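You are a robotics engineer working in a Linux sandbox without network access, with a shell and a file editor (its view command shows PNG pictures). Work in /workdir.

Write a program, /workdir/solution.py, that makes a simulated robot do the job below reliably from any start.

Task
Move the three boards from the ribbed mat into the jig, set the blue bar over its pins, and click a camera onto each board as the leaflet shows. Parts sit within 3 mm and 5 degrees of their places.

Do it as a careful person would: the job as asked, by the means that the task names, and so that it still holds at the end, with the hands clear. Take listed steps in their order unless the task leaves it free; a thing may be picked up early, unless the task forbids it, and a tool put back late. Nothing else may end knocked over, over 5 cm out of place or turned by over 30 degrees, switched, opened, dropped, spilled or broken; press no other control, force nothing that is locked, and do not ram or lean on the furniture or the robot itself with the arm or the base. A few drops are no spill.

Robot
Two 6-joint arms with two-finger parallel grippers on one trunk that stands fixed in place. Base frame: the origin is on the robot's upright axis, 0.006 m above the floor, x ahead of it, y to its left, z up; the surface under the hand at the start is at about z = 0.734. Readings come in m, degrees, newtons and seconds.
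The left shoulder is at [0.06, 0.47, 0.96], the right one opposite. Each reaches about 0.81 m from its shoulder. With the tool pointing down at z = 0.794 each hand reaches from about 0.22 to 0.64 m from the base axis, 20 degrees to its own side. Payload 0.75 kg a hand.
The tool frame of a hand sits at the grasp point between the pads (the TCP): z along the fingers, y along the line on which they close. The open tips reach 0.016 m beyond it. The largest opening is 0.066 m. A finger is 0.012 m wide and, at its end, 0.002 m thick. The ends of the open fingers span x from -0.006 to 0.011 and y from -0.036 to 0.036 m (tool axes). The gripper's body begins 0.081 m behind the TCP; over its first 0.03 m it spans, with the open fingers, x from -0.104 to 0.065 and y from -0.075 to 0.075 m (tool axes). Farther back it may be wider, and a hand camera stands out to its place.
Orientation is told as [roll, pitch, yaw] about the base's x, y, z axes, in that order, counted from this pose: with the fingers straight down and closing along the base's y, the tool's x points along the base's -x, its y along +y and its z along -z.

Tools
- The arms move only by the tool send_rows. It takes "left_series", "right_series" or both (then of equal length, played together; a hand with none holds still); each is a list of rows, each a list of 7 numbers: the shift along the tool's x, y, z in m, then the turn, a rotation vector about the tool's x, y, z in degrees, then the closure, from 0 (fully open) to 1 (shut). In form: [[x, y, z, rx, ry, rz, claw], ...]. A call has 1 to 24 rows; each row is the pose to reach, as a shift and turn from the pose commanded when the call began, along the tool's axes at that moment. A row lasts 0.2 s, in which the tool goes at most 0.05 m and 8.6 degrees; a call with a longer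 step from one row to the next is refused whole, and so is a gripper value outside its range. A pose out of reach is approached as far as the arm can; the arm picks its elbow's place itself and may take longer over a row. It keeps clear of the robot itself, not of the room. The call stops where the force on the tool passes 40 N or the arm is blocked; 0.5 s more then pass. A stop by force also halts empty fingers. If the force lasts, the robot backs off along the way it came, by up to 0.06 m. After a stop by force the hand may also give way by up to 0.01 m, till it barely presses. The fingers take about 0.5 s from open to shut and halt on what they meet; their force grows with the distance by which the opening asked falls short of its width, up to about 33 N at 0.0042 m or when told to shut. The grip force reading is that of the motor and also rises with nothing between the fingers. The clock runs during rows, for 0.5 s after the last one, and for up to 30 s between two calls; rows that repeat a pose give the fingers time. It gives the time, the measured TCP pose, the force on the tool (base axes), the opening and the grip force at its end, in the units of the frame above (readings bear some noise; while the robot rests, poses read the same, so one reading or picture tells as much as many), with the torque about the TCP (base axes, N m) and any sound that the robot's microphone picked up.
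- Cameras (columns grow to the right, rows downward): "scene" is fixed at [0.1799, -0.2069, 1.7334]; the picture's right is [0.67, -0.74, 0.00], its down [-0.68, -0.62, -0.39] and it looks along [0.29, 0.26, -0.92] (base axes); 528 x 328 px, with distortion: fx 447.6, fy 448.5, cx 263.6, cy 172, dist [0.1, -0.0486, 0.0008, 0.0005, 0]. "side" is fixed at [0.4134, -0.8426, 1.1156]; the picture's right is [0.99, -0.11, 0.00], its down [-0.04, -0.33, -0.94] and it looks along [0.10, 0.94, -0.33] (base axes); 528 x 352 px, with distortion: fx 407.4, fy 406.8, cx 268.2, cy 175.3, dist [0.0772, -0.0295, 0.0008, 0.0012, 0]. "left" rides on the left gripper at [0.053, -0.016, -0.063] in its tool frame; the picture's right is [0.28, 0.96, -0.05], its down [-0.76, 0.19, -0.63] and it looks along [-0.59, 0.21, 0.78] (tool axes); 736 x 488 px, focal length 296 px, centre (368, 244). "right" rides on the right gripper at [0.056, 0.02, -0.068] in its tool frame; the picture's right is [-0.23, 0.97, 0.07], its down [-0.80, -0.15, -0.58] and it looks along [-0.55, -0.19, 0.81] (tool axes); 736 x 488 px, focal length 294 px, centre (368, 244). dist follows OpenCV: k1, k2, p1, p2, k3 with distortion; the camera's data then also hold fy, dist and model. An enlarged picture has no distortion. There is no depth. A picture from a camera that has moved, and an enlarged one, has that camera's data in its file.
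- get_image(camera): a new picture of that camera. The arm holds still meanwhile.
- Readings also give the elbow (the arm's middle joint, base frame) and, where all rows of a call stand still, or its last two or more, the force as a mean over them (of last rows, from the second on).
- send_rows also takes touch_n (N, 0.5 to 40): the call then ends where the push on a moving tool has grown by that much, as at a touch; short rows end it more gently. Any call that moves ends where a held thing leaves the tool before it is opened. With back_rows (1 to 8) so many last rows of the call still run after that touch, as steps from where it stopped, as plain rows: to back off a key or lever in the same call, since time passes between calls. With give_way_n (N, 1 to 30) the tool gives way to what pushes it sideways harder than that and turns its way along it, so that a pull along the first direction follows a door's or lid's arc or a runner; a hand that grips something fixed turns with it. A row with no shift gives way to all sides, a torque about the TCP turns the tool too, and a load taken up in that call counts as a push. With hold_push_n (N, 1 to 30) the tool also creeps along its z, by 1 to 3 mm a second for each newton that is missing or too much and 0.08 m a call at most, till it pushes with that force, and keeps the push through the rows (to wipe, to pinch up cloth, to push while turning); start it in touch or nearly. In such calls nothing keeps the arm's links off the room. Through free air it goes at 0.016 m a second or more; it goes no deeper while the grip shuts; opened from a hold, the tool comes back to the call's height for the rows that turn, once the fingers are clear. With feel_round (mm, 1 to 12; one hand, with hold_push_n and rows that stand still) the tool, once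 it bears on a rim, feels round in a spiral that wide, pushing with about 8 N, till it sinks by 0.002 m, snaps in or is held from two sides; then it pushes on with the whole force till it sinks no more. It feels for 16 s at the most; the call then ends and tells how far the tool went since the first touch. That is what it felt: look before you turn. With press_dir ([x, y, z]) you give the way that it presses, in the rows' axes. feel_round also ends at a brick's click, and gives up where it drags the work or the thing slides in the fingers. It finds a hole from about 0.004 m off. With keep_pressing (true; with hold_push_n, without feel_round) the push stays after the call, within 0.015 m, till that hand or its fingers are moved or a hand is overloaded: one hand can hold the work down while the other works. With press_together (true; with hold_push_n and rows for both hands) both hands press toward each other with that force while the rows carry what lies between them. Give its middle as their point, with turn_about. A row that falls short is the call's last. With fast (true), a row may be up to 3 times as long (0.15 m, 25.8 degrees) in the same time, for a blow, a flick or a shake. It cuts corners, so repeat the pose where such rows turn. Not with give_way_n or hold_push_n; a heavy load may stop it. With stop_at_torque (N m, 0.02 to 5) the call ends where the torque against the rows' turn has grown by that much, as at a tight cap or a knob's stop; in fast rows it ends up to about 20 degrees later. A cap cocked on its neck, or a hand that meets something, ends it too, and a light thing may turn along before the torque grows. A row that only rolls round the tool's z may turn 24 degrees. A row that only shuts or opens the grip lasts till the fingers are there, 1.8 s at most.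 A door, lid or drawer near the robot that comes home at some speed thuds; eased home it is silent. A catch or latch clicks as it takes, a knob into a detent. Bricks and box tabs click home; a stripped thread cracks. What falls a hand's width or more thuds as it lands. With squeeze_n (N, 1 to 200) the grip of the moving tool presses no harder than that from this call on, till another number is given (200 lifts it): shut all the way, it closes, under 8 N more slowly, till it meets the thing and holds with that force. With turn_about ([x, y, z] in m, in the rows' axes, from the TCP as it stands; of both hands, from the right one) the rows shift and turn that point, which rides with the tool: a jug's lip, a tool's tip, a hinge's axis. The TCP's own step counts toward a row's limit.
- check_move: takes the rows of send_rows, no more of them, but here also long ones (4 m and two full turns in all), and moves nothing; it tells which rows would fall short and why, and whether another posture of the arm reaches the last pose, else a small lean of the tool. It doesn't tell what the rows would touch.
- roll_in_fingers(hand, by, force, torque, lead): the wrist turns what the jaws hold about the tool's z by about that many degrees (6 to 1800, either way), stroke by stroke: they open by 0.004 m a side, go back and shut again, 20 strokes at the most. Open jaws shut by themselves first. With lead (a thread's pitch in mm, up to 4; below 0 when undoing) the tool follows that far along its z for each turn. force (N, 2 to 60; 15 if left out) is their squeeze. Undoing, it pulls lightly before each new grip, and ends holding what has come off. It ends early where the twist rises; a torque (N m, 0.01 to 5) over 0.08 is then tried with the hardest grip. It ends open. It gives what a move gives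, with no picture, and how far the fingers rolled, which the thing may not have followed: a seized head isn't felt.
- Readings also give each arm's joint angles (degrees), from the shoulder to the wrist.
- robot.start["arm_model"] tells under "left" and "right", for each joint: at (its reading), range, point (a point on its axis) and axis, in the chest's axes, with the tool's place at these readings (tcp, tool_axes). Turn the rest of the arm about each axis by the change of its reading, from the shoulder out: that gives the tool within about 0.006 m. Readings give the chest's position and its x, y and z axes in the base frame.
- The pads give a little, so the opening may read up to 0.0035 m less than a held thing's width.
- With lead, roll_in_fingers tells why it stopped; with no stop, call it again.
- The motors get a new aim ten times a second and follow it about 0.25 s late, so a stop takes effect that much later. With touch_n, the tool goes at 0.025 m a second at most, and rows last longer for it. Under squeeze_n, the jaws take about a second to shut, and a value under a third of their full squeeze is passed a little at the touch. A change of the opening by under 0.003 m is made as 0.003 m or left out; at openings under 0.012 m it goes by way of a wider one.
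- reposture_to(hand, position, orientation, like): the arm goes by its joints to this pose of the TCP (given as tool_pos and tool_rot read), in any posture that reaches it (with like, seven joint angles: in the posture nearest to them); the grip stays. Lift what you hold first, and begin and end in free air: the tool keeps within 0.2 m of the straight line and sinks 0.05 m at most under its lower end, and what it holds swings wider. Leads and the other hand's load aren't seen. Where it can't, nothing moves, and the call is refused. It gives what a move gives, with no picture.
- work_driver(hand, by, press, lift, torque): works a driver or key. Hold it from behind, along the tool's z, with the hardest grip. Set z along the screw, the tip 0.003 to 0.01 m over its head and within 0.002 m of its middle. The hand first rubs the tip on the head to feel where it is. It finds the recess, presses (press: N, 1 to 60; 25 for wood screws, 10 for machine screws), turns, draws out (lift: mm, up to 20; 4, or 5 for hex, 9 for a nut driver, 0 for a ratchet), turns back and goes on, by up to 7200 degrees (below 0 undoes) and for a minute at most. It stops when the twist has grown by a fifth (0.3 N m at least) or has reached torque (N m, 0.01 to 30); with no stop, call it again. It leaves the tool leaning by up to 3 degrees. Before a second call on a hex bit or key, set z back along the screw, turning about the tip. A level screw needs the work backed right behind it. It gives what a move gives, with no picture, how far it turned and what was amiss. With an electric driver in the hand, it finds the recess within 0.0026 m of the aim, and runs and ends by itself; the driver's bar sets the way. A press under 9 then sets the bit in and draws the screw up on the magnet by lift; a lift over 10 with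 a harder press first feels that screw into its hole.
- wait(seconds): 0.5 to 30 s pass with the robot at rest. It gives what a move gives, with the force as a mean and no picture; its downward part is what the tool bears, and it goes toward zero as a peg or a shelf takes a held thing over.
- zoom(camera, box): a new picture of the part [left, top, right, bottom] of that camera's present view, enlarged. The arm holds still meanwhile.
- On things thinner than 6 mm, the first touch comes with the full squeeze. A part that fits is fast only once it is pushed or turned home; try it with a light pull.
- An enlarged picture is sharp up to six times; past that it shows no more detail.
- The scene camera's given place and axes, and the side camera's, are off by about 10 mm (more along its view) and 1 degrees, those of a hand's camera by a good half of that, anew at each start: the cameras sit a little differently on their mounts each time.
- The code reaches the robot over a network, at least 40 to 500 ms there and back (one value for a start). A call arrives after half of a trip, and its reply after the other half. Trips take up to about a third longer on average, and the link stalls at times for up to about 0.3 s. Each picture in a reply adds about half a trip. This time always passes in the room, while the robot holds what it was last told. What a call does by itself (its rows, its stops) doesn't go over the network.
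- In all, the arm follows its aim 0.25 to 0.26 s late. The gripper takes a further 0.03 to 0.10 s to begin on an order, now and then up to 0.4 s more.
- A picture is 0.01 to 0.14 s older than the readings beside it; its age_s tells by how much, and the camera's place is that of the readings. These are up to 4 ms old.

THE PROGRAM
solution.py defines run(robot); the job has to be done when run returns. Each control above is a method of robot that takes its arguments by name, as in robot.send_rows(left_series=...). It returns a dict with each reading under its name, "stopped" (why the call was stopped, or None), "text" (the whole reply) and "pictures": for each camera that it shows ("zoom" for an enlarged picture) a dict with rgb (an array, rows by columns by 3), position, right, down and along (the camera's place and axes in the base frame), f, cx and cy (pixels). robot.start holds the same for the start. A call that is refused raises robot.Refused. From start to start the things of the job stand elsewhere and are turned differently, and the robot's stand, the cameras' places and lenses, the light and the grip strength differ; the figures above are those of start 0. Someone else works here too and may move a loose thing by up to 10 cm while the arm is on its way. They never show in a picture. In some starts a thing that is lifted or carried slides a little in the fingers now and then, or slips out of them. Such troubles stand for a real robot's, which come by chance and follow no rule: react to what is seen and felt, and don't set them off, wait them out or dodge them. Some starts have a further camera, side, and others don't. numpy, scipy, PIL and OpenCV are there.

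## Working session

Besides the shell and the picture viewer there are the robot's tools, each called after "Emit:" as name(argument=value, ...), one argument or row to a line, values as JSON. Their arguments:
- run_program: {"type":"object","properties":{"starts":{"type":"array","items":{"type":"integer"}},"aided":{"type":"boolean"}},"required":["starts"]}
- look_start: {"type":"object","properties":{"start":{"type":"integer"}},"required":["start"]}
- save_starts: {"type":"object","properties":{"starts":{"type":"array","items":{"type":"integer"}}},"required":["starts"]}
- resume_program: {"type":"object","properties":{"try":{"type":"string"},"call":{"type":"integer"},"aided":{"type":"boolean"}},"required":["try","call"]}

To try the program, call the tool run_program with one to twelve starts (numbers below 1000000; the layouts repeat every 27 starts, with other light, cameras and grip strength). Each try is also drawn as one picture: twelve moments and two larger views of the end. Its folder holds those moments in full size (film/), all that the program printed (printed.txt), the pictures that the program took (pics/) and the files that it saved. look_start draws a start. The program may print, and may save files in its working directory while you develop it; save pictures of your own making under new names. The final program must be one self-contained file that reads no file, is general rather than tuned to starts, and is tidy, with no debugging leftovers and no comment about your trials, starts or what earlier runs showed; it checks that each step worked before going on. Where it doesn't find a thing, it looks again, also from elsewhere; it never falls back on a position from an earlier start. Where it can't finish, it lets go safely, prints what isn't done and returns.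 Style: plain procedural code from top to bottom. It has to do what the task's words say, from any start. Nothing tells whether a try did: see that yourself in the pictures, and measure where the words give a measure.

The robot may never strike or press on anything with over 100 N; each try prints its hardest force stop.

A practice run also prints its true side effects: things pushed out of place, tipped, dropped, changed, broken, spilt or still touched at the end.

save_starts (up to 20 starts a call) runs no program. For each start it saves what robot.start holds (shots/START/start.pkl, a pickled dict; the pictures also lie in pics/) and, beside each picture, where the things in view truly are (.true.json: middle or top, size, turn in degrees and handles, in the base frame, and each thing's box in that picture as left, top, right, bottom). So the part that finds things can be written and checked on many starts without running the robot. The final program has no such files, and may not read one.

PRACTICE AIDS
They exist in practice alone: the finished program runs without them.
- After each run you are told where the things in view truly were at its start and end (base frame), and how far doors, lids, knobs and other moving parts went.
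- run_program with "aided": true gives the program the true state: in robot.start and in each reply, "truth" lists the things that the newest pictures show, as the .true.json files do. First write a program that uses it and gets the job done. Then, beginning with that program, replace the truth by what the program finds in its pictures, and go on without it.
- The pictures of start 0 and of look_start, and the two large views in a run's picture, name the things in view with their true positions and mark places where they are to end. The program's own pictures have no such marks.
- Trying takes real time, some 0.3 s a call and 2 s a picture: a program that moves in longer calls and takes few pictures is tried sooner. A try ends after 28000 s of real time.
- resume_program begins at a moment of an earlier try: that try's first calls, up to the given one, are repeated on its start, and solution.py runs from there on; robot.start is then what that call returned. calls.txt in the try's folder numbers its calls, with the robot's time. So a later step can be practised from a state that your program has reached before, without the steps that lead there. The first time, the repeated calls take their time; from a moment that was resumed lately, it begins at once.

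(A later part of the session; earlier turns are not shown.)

Emit:
run_program(
  starts=[30,31,40,9,11,16,17,18,19,22],
)

```text
start 30: the program ran to its end; ended at 1036 s after 428 calls; force stops 0; side effects: none; picture: runs/058_start30/film.png
truly, at the start (base frame, m): terminal board middle [0.49, 0.364, 0.757], turned -77.0 degrees; terminal board middle [0.506, 0.283, 0.757], turned 112.0 degrees; terminal board middle [0.564, 0.165, 0.757], turned 97.0 degrees; hold-down bar middle [0.355, -0.035, 0.746], turned 102.0 degrees; scanner camera module middle [0.481, -0.274, 0.755], turned -106.0 degrees; scanner camera module middle [0.466, -0.319, 0.755], turned -111.0 degrees; scanner camera module middle [0.533, -0.287, 0.755], turned -105.0 degrees; scanner camera module middle [0.514, -0.333, 0.755], turned 66.0 degrees; second receipt printer middle [0.417, 0.247, 0.762], turned to -12.9 degrees (shut 0.0, open 40.0); third receipt printer middle [0.469, 0.154, 0.762], turned to -12.9 degrees (shut 0.0, open 40.0); module rest middle [0.499, -0.303, 0.745], turned -108.0 degrees; ribbed foam mat middle [0.551, 0.277, 0.745], turned -74.0 degrees; first receipt printer middle [0.582, 0.385, 0.769], turned to -0.0 degrees (shut 0.0, open 40.0)
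truly, at the end (base frame, m): terminal board middle [0.562, 0.058, 0.761], turned -91.0 degrees; terminal board middle [0.561, -0.035, 0.761], turned -91.0 degrees; terminal board middle [0.559, -0.127, 0.761], turned -91.0 degrees; hold-down bar middle [0.513, -0.033, 0.771], turned 89.0 degrees; scanner camera module middle [0.602, 0.05, 0.765], turned -91.0 degrees; scanner camera module middle [0.599, -0.135, 0.765], turned -91.0 degrees; scanner camera module middle [0.6, -0.043, 0.765], turned -90.0 degrees; scanner camera module middle [0.514, -0.333, 0.755], turned 66.0 degrees; module rest middle [0.499, -0.303, 0.745], turned -108.0 degrees; ribbed foam mat middle [0.552, 0.277, 0.745], turned -74.0 degrees
truly, parts that move: second receipt printer turns from 0 (shut) to 40 (open) degrees: -12.9 at the start, -85 to 1.4 on the way, -0 at the end; third receipt printer turns from 0 (shut) to 40 (open) degrees: -12.9 at the start, -85 to 1.6 on the way, -0 at the end; first receipt printer turns from 0 (shut) to 40 (open) degrees: -0 at the start, -85 to -0 on the way, -0 at the end
c428 Done.
real 905 cpu 125

start 31: the program ran to its end; ended at 1327 s after 613 calls; force stops 0; side effects: none; picture: runs/058_start31/film.png
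truly, at the start (base frame, m): terminal board middle [0.461, 0.449, 0.763], turned 119.0 degrees; terminal board middle [0.493, 0.359, 0.763], turned 114.0 degrees; terminal board middle [0.524, 0.255, 0.763], turned -44.0 degrees; hold-down bar middle [0.333, 0.098, 0.752], turned -89.0 degrees; scanner camera module middle [0.543, -0.205, 0.761], turned 42.0 degrees; scanner camera module middle [0.529, -0.25, 0.761], turned -111.0 degrees; scanner camera module middle [0.596, -0.218, 0.761], turned -117.0 degrees; scanner camera module middle [0.578, -0.262, 0.761], turned 63.0 degrees; second receipt printer middle [0.405, 0.322, 0.768], turned to -12.9 degrees (shut 0.0, open 40.0); module rest middle [0.562, -0.233, 0.751], turned -108.0 degrees; first receipt printer middle [0.376, 0.404, 0.768], turned to -12.9 degrees (shut 0.0, open 40.0); ribbed foam mat middle [0.525, 0.365, 0.75], turned -78.0 degrees; third receipt printer middle [0.589, 0.323, 0.775], turned to 0.0 degrees (shut 0.0, open 40.0)
truly, at the end (base frame, m): terminal board middle [0.545, 0.016, 0.767], turned -84.0 degrees; terminal board middle [0.555, -0.077, 0.767], turned -84.0 degrees; terminal board middle [0.536, 0.107, 0.767], turned -84.0 degrees; hold-down bar middle [0.401, -0.024, 0.751], turned -95.0 degrees; scanner camera module middle [0.543, -0.205, 0.761], turned 42.0 degrees; scanner camera module middle [0.529, -0.25, 0.761], turned -111.0 degrees; scanner camera module middle [0.596, -0.218, 0.761], turned -117.0 degrees; scanner camera module middle [0.578, -0.262, 0.761], turned 63.0 degrees; ribbed foam mat middle [0.525, 0.366, 0.75], turned -78.0 degrees; module rest middle [0.562, -0.233, 0.751], turned -108.0 degrees
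truly, parts that move: second receipt printer turns from 0 (shut) to 40 (open) degrees: -12.9 at the start, -85 to 6.8 on the way, -0 at the end; first receipt printer turns from 0 (shut) to 40 (open) degrees: -12.9 at the start, -85 to 1.6 on the way, -0 at the end; third receipt printer turns from 0 (shut) to 40 (open) degrees: 0 at the start, -85 to 0 on the way, -0 at the end
c302 the hand did not get to its goal
c351 the hand did not get to its goal
c381 the left row 19 (left hand): the held thing left the tool
c612 Giving up, as no bar could be put in its place
c613 Not done: the bar, camera 1, camera 2, camera 3
real 1148 cpu 227

start 40: the program ran to its end; ended at 1160 s after 500 calls; force stops 0; side effects: none; picture: runs/058_start40/film.png
truly, at the start (base frame, m): terminal board middle [0.431, 0.408, 0.754], turned 102.0 degrees; terminal board middle [0.494, 0.324, 0.754], turned 93.0 degrees; terminal board middle [0.504, 0.249, 0.754], turned -85.0 degrees; hold-down bar middle [0.329, -0.07, 0.743], turned -32.0 degrees; scanner camera module middle [0.44, -0.258, 0.752], turned -63.0 degrees; scanner camera module middle [0.435, -0.302, 0.752], turned 96.0 degrees; scanner camera module middle [0.491, -0.265, 0.752], turned -99.0 degrees; scanner camera module middle [0.482, -0.311, 0.752], turned -110.0 degrees; module rest middle [0.46, -0.284, 0.742], turned -99.0 degrees; second receipt printer middle [0.398, 0.321, 0.759], turned to -12.9 degrees (shut 0.0, open 40.0); first receipt printer middle [0.337, 0.388, 0.759], turned to -12.9 degrees (shut 0.0, open 40.0)
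truly, at the end (base frame, m): terminal board middle [0.554, -0.095, 0.758], turned -88.0 degrees; terminal board middle [0.551, -0.002, 0.758], turned -88.0 degrees; terminal board middle [0.549, 0.089, 0.758], turned -89.0 degrees; hold-down bar middle [0.504, -0.004, 0.768], turned -88.0 degrees; scanner camera module middle [0.44, -0.258, 0.752], turned -63.0 degrees; scanner camera module middle [0.594, -0.101, 0.762], turned -88.0 degrees; scanner camera module middle [0.591, -0.008, 0.762], turned -85.0 degrees; scanner camera module middle [0.589, 0.083, 0.762], turned -89.0 degrees; ribbed foam mat middle [0.506, 0.347, 0.742], turned -72.0 degrees; module rest middle [0.46, -0.284, 0.742], turned -99.0 degrees
truly, parts that move: second receipt printer turns from 0 (shut) to 40 (open) degrees: -12.9 at the start, -85 to 0.7 on the way, -0 at the end; first receipt printer turns from 0 (shut) to 40 (open) degrees: -12.9 at the start, -85 to 0.5 on the way, -0 at the end; third receipt printer turns from 0 (shut) to 40 (open) degrees: 0 at the start, -85 to 0 on the way, -0 at the end
c95 the board was not seen where it was expected
c500 Done.
real 1028 cpu 150

start 9: the program ran to its end; ended at 1318 s after 580 calls; force stops 0; side effects: none; picture: runs/058_start9/film.png
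truly, at the start (base frame, m): terminal board middle [0.566, 0.341, 0.76], turned 71.0 degrees; terminal board middle [0.558, 0.234, 0.76], turned 69.0 degrees; terminal board middle [0.519, 0.149, 0.76], turned 83.0 degrees; hold-down bar middle [0.358, -0.275, 0.749], turned -11.0 degrees; scanner camera module middle [0.388, -0.391, 0.758], turned -44.0 degrees; scanner camera module middle [0.415, -0.424, 0.758], turned 140.0 degrees; scanner camera module middle [0.425, -0.355, 0.758], turned -45.0 degrees; scanner camera module middle [0.457, -0.387, 0.758], turned 131.0 degrees; third receipt printer middle [0.424, 0.162, 0.765], turned to -12.9 degrees (shut 0.0, open 40.0); second receipt printer middle [0.469, 0.27, 0.765], turned to -12.8 degrees (shut 0.0, open 40.0); module rest middle [0.422, -0.389, 0.748], turned -46.0 degrees; ribbed foam mat middle [0.585, 0.22, 0.748], turned -100.0 degrees; first receipt printer middle [0.476, 0.372, 0.765], turned to -12.8 degrees (shut 0.0, open 40.0)
truly, at the end (base frame, m): terminal board middle [0.52, -0.133, 0.764], turned -101.0 degrees; terminal board middle [0.502, -0.223, 0.764], turned -101.0 degrees; terminal board middle [0.538, -0.042, 0.764], turned -101.0 degrees; hold-down bar middle [0.474, -0.122, 0.774], turned 79.0 degrees; scanner camera module middle [0.388, -0.391, 0.758], turned -44.0 degrees; scanner camera module middle [0.575, -0.057, 0.768], turned -100.0 degrees; scanner camera module middle [0.54, -0.238, 0.768], turned -100.0 degrees; scanner camera module middle [0.557, -0.148, 0.768], turned -101.0 degrees; module rest middle [0.422, -0.389, 0.748], turned -46.0 degrees; carton of sim holders middle [0.703, -0.515, 0.878], turned -87.0 degrees; carton of aerial films middle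 [0.702, -0.511, 0.823], turned -82.0 degrees; second receipt printer middle [0.594, -0.242, 0.776], turned to -0.0 degrees (shut 0.0, open 40.0); carton of coin cells middle [0.701, -0.507, 0.768], turned -77.0 degrees
truly, parts that move: third receipt printer turns from 0 (shut) to 40 (open) degrees: -12.9 at the start, -85 to 0.6 on the way, -0 at the end; second receipt printer turns from 0 (shut) to 40 (open) degrees: -12.8 at the start, -85 to 0.6 on the way, -0 at the end; first receipt printer turns from 0 (shut) to 40 (open) degrees: -12.8 at the start, -85 to 1.1 on the way, -0 at the end
c129 the board was not seen where it was expected
c485 the camera does not go home
c580 Done.
real 1077 cpu 117

start 11: the program ran to its end; ended at 1350 s after 553 calls; force stops 0; side effects: none; picture: runs/058_start11/film.png
truly, at the start (base frame, m): terminal board middle [0.495, 0.341, 0.766], turned 73.0 degrees; terminal board middle [0.471, 0.247, 0.766], turned 100.0 degrees; terminal board middle [0.466, 0.154, 0.766], turned -87.0 degrees; hold-down bar middle [0.342, -0.108, 0.755], turned 53.0 degrees; scanner camera module middle [0.429, -0.277, 0.764], turned -118.0 degrees; scanner camera module middle [0.422, -0.324, 0.764], turned -114.0 degrees; scanner camera module middle [0.483, -0.285, 0.764], turned -98.0 degrees; scanner camera module middle [0.476, -0.334, 0.764], turned -108.0 degrees; module rest middle [0.453, -0.305, 0.754], turned -95.0 degrees; second receipt printer middle [0.376, 0.232, 0.77], turned to -12.9 degrees (shut 0.0, open 40.0); third receipt printer middle [0.561, 0.158, 0.778], turned to -0.0 degrees (shut 0.0, open 40.0); ribbed foam mat middle [0.503, 0.242, 0.753], turned -99.0 degrees; first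 receipt printer middle [0.403, 0.37, 0.77], turned to -12.9 degrees (shut 0.0, open 40.0)
truly, at the end (base frame, m): terminal board middle [0.534, 0.033, 0.77], turned -95.0 degrees; terminal board middle [0.528, -0.059, 0.77], turned -94.0 degrees; terminal board middle [0.521, -0.15, 0.77], turned -94.0 degrees; hold-down bar middle [0.298, -0.151, 0.754], turned 58.0 degrees; scanner camera module middle [0.429, -0.277, 0.764], turned -118.0 degrees; scanner camera module middle [0.422, -0.324, 0.764], turned -114.0 degrees; scanner camera module middle [0.483, -0.285, 0.764], turned -98.0 degrees; scanner camera module middle [0.476, -0.334, 0.764], turned -108.0 degrees; module rest middle [0.453, -0.305, 0.754], turned -95.0 degrees; ribbed foam mat middle [0.503, 0.242, 0.753], turned -99.0 degrees
truly, parts that move: second receipt printer turns from 0 (shut) to 40 (open) degrees: -12.9 at the start, -85 to 1.9 on the way, -0 at the end; third receipt printer turns from 0 (shut) to 40 (open) degrees: -0 at the start, -85 to 1.4 on the way, -0 at the end; first receipt printer turns from 0 (shut) to 40 (open) degrees: -12.9 at the start, -85 to 0.4 on the way, -0 at the end
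c226 the right row 4 (right hand): the held thing left the tool
c552 Giving up, as no bar could be put in its place
c553 Not done: the bar, camera 1, camera 2, camera 3
real 1127 cpu 237

start 16: the program ran to its end; ended at 1215 s after 523 calls; force stops 0; side effects: none; picture: runs/058_start16/film.png
truly, at the start (base frame, m): terminal board middle [0.532, 0.316, 0.757], turned 94.0 degrees; terminal board middle [0.53, 0.2, 0.757], turned -86.0 degrees; terminal board middle [0.521, 0.104, 0.757], turned 79.0 degrees; hold-down bar middle [0.305, -0.229, 0.746], turned -84.0 degrees; scanner camera module middle [0.453, -0.345, 0.755], turned -74.0 degrees; scanner camera module middle [0.46, -0.391, 0.755], turned -71.0 degrees; scanner camera module middle [0.503, -0.33, 0.755], turned -90.0 degrees; scanner camera module middle [0.515, -0.379, 0.755], turned 101.0 degrees; third receipt printer middle [0.426, 0.123, 0.762], turned to -12.9 degrees (shut 0.0, open 40.0); module rest middle [0.484, -0.36, 0.745], turned -76.0 degrees; first receipt printer middle [0.436, 0.311, 0.762], turned to -12.9 degrees (shut 0.0, open 40.0); ribbed foam mat middle [0.557, 0.217, 0.745], turned -88.0 degrees; second receipt printer middle [0.624, 0.205, 0.769], turned to 0.0 degrees (shut 0.0, open 40.0)
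truly, at the end (base frame, m): terminal board middle [0.514, -0.103, 0.761], turned -101.0 degrees; terminal board middle [0.53, -0.013, 0.761], turned -101.0 degrees; terminal board middle [0.496, -0.194, 0.761], turned -101.0 degrees; hold-down bar middle [0.466, -0.095, 0.771], turned -101.0 degrees; scanner camera module middle [0.454, -0.345, 0.755], turned -74.0 degrees; scanner camera module middle [0.534, -0.209, 0.765], turned -101.0 degrees; scanner camera module middle [0.568, -0.028, 0.765], turned -98.0 degrees; scanner camera module middle [0.552, -0.118, 0.765], turned -100.0 degrees; module rest middle [0.485, -0.361, 0.745], turned -76.0 degrees; carton of sim holders middle [0.696, -0.494, 0.875], turned -131.0 degrees; carton of aerial films middle [0.697, -0.491, 0.82], turned -126.0 degrees; carton of coin cells middle [0.699, -0.487, 0.765], turned -121.0 degrees
truly, parts that move: third receipt printer turns from 0 (shut) to 40 (open) degrees: -12.9 at the start, -85 to 0.2 on the way, -0 at the end; first receipt printer turns from 0 (shut) to 40 (open) degrees: -12.9 at the start, -85 to 5.1 on the way, -0 at the end; second receipt printer turns from 0 (shut) to 40 (open) degrees: 0 at the start, -85 to 0 on the way, -0 at the end
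c162 the left row 6 (left hand): the held thing left the tool
c172 the board was not seen where it was expected
c181 the board was not seen where it was expected
c210 the left row 17 (left hand): the held thing left the tool
c221 the board was not seen where it was expected
c422 the camera is not seen on its seat
c523 Done.
real 1017 cpu 135

start 17: the program ran to its end; ended at 1176 s after 555 calls; force stops 0; side effects: none; picture: runs/058_start17/film.png
truly, at the start (base frame, m): terminal board middle [0.622, 0.333, 0.76], turned 66.0 degrees; terminal board middle [0.611, 0.256, 0.76], turned 69.0 degrees; terminal board middle [0.573, 0.149, 0.76], turned 69.0 degrees; hold-down bar middle [0.322, -0.106, 0.749], turned 73.0 degrees; scanner camera module middle [0.517, -0.283, 0.758], turned -117.0 degrees; scanner camera module middle [0.503, -0.329, 0.758], turned -110.0 degrees; scanner camera module middle [0.568, -0.293, 0.758], turned 60.0 degrees; scanner camera module middle [0.556, -0.343, 0.758], turned -104.0 degrees; third receipt printer middle [0.485, 0.185, 0.765], turned to -12.7 degrees (shut 0.0, open 40.0)
truly, at the end (base frame, m): terminal board middle [0.553, 0.029, 0.764], turned -98.0 degrees; terminal board middle [0.539, -0.063, 0.764], turned -98.0 degrees; terminal board middle [0.526, -0.154, 0.764], turned -98.0 degrees; hold-down bar middle [0.492, -0.055, 0.774], turned 82.0 degrees; scanner camera module middle [0.591, 0.015, 0.768], turned -100.0 degrees; scanner camera module middle [0.577, -0.076, 0.768], turned -98.0 degrees; scanner camera module middle [0.568, -0.293, 0.758], turned 60.0 degrees; scanner camera module middle [0.564, -0.167, 0.768], turned -103.0 degrees; module rest middle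 [0.536, -0.312, 0.748], turned -107.0 degrees
truly, parts that move: third receipt printer turns from 0 (shut) to 40 (open) degrees: -12.7 at the start, -85 to 2.1 on the way, -0 at the end; second receipt printer turns from 0 (shut) to 40 (open) degrees: -12.9 at the start, -85 to 0.8 on the way, -0 at the end; first receipt printer turns from 0 (shut) to 40 (open) degrees: -12.9 at the start, -85 to 1 on the way, -0 at the end
c190 the left row 10 (left hand): the held thing left the tool
c281 the bar was not seen where it was expected
c545 the camera is not seen on its seat
c555 Not done: camera 3
real 1065 cpu 167

start 18: the program ran to its end; ended at 1027 s after 483 calls; force stops 0; side effects: none; picture: runs/058_start18/film.png
truly, at the start (base frame, m): terminal board middle [0.542, 0.242, 0.766], turned 50.0 degrees; terminal board middle [0.498, 0.162, 0.766], turned -135.0 degrees; terminal board middle [0.446, 0.094, 0.766], turned -132.0 degrees; hold-down bar middle [0.367, -0.32, 0.755], turned 92.0 degrees; scanner camera module middle [0.563, -0.422, 0.764], turned 96.0 degrees; scanner camera module middle [0.566, -0.47, 0.764], turned -94.0 degrees; scanner camera module middle [0.618, -0.42, 0.764], turned 90.0 degrees; scanner camera module middle [0.617, -0.468, 0.764], turned 75.0 degrees; third receipt printer middle [0.516, 0.031, 0.778], turned to -0.0 degrees (shut 0.0, open 40.0); second receipt printer middle [0.564, 0.095, 0.778], turned to -0.0 degrees (shut 0.0, open 40.0); ribbed foam mat middle [0.521, 0.14, 0.754], turned -134.0 degrees; first receipt printer middle [0.47, 0.306, 0.771], turned to -12.9 degrees (shut 0.0, open 40.0); module rest middle [0.592, -0.444, 0.754], turned -91.0 degrees
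truly, at the end (base frame, m): terminal board middle [0.547, -0.308, 0.77], turned -92.0 degrees; terminal board middle [0.552, -0.125, 0.77], turned -92.0 degrees; terminal board middle [0.549, -0.216, 0.77], turned -92.0 degrees; hold-down bar middle [0.501, -0.215, 0.78], turned 88.0 degrees; scanner camera module middle [0.589, -0.225, 0.774], turned -91.0 degrees; scanner camera module middle [0.618, -0.42, 0.764], turned 90.0 degrees; scanner camera module middle [0.586, -0.317, 0.774], turned -92.0 degrees; module rest middle [0.592, -0.444, 0.754], turned -91.0 degrees; first receipt printer middle [0.641, -0.312, 0.782], turned to -0.0 degrees (shut 0.0, open 40.0)
truly, parts that move: third receipt printer turns from 0 (shut) to 40 (open) degrees: -0 at the start, -85 to 1.5 on the way, -0 at the end; second receipt printer turns from 0 (shut) to 40 (open) degrees: -0 at the start, -85 to -0 on the way, -0 at the end; first receipt printer turns from 0 (shut) to 40 (open) degrees: -12.9 at the start, -85 to -0 on the way, -0 at the end
c57 the board was not seen where it was expected
c207 the left row 22 (left hand): the held thing left the tool
c336 the right row 7 (right hand): the held thing left the tool
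c483 Done.
real 930 cpu 141

start 19: the program ran to its end; ended at 1270 s after 589 calls; force stops 2, the hardest at 40 N; side effects: none; picture: runs/058_start19/film.png
truly, at the start (base frame, m): terminal board middle [0.577, 0.315, 0.75], turned 63.0 degrees; terminal board middle [0.566, 0.224, 0.75], turned 82.0 degrees; terminal board middle [0.567, 0.12, 0.75], turned -86.0 degrees; hold-down bar middle [0.298, -0.053, 0.739], turned 36.0 degrees; scanner camera module middle [0.551, -0.269, 0.748], turned -108.0 degrees; scanner camera module middle [0.537, -0.314, 0.748], turned -78.0 degrees; scanner camera module middle [0.603, -0.282, 0.748], turned -102.0 degrees; scanner camera module middle [0.592, -0.328, 0.748], turned 76.0 degrees; second receipt printer middle [0.471, 0.238, 0.755], turned to -12.9 degrees (shut 0.0, open 40.0); first receipt printer middle [0.492, 0.36, 0.755], turned to -12.9 degrees (shut 0.0, open 40.0); ribbed foam mat middle [0.598, 0.221, 0.738], turned -97.0 degrees; third receipt printer middle [0.661, 0.126, 0.763], turned to -0.0 degrees (shut 0.0, open 40.0); module rest middle [0.573, -0.297, 0.738], turned -103.0 degrees
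truly, at the end (base frame, m): terminal board middle [0.519, -0.08, 0.754], turned -96.0 degrees; terminal board middle [0.509, -0.171, 0.754], turned -96.0 degrees; terminal board middle [0.528, 0.012, 0.754], turned -95.0 degrees; hold-down bar middle [0.464, -0.059, 0.766], turned -94.0 degrees; scanner camera module middle [0.551, -0.269, 0.748], turned -108.0 degrees; scanner camera module middle [0.537, -0.314, 0.748], turned -78.0 degrees; module rest middle [0.573, -0.297, 0.738], turned -103.0 degrees
truly, parts that move: second receipt printer turns from 0 (shut) to 40 (open) degrees: -12.9 at the start, -85 to 0.6 on the way, -0 at the end; first receipt printer turns from 0 (shut) to 40 (open) degrees: -12.9 at the start, -85 to 0 on the way, -0 at the end; third receipt printer turns from 0 (shut) to 40 (open) degrees: -0 at the start, -85 to 0.1 on the way, -0 at the end
c279 the bar is not in the fingers
c324 the hand did not get to its goal
c352 the hand did not get to its goal
c379 the hand did not get to its goal
c404 the bar is not in the fingers
c435 the hand did not get to its goal
c460 the hand did not get to its goal
c485 the hand did not get to its goal
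c507 the bar is not in the fingers
c536 the hand did not get to its goal
c562 the right row 3 (right hand): the force on the tool passed its limit at 40 N (the readings are from 
c586 the right row 4 (right hand): the force on the tool passed its limit at 40 N (the readings are from 
c586 Giving up, as no bar could be put in its place
c589 Not done: the bar, camera 1, camera 2, camera 3
real 912 cpu 85

start 22: the program ran to its end; ended at 858 s after 441 calls; force stops 0; side effects: none; picture: runs/058_start22/film.png
truly, at the start (base frame, m): terminal board middle [0.482, 0.271, 0.759], turned -90.0 degrees; terminal board middle [0.462, 0.185, 0.759], turned 88.0 degrees; terminal board middle [0.486, 0.076, 0.759], turned -88.0 degrees; hold-down bar middle [0.354, -0.195, 0.748], turned 99.0 degrees; scanner camera module middle [0.467, -0.359, 0.757], turned 31.0 degrees; scanner camera module middle [0.418, -0.385, 0.757], turned -141.0 degrees; scanner camera module middle [0.488, -0.402, 0.757], turned 14.0 degrees; scanner camera module middle [0.445, -0.427, 0.757], turned -152.0 degrees; second receipt printer middle [0.366, 0.189, 0.764], turned to -12.9 degrees (shut 0.0, open 40.0); ribbed foam mat middle [0.512, 0.178, 0.747], turned -91.0 degrees; third receipt printer middle [0.58, 0.079, 0.772], turned to -0.0 degrees (shut 0.0, open 40.0); first receipt printer middle [0.577, 0.27, 0.772], turned to -0.0 degrees (shut 0.0, open 40.0); module rest middle [0.455, -0.392, 0.747], turned -151.0 degrees
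truly, at the end (base frame, m): terminal board middle [0.496, -0.256, 0.763], turned -104.0 degrees; terminal board middle [0.539, -0.078, 0.766], turned -105.0 degrees; terminal board middle [0.517, -0.166, 0.763], turned -103.0 degrees; hold-down bar middle [0.471, -0.156, 0.773], turned -103.0 degrees; scanner camera module middle [0.533, -0.272, 0.767], turned -104.0 degrees; scanner camera module middle [0.554, -0.182, 0.767], turned -103.0 degrees; scanner camera module middle [0.488, -0.402, 0.757], turned 14.0 degrees; scanner camera module middle [0.575, -0.095, 0.772], turned -104.0 degrees; module rest middle [0.455, -0.392, 0.747], turned -151.0 degrees; carton of sim holders middle [0.702, -0.552, 0.877], turned -78.0 degrees; first receipt printer middle [0.588, -0.277, 0.776], turned to -0.0 degrees (shut 0.0, open 40.0); carton of aerial films middle [0.7, -0.548, 0.822], turned -73.0 degrees; carton of coin cells middle [0.699, -0.545, 0.767], turned -68.0 degrees
truly, parts that move: second receipt printer turns from 0 (shut) to 40 (open) degrees: -12.9 at the start, -85 to 0.2 on the way, -9.1 at the end; third receipt printer turns from 0 (shut) to 40 (open) degrees: -0 at the start, -85 to 0.6 on the way, -0 at the end; first receipt printer turns from 0 (shut) to 40 (open) degrees: -0 at the start, -85 to 0.3 on the way, -0 at the end
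c441 Done.
real 732 cpu 88
```

```bash
cd /workdir && cat kp.sh lg.sh && sh kp.sh 058; ls; ls keep | tail -20
```

```text
for r in runs/$1_*; do mkdir -p keep/$(basename $r); cp -r $r/ov $r/log.txt $r/*.pkl keep/$(basename $r)/; done
# lg.sh RUN from to : log lines between calls
awk -v a=$2 -v b=$3 '{if (match($0,/ c[0-9]+ /)) c=substr($0,RSTART+2,RLENGTH-3)+0} c>=a && c<=b' keep/$1/log.txt | sed 's/spare /s/; s/; the commanded.*//; s/  */ /g; s/\[ /[/g; s/ \]/]/g' | cut -c1-125
__pycache__
ba.py
ba_board.py
board1.pkl
board2.pkl
boardC.pkl
boardC2.pkl
board_ref.png
build.py
dbg.py
dev.py
dry.py
e1.py
e2.py
e3.py
ed.py
feas.py
feas2.py
feas3.py
fit_board.py
fit_fing.py
fit_jig.py
fit_mod.py
grips.py
jig0.pkl
jig1.pkl
jigs.pkl
job.py
job_031.py
job_032.py
job_035.py
job_039.py
job_051.py
job_old.py
keep
kp.sh
lg.sh
lib.py
mod1.pkl
mont.py
mot.py
mv.py
nud.npy
nud.py
ov.py
pf2.py
pfit.py
pics
places.pkl
redo.py
reg.py
runs
shots
sm.py
solution.py
start0
stats.py
t.py
t1.py
t2.py
tilt.py
tilt2.py
tilt3.py
v
vis.py
vis_052.py
x.py
x0.py
x_press.py
052_start29
052_start30
052_start31
052_start35
052_start40
052_start42
052_start51
052_start53
058_start11
058_start16
058_start17
058_start18
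058_start19
058_start22
058_start30
058_start31
058_start40
058_start9
s51_rest.pkl
tilt
```

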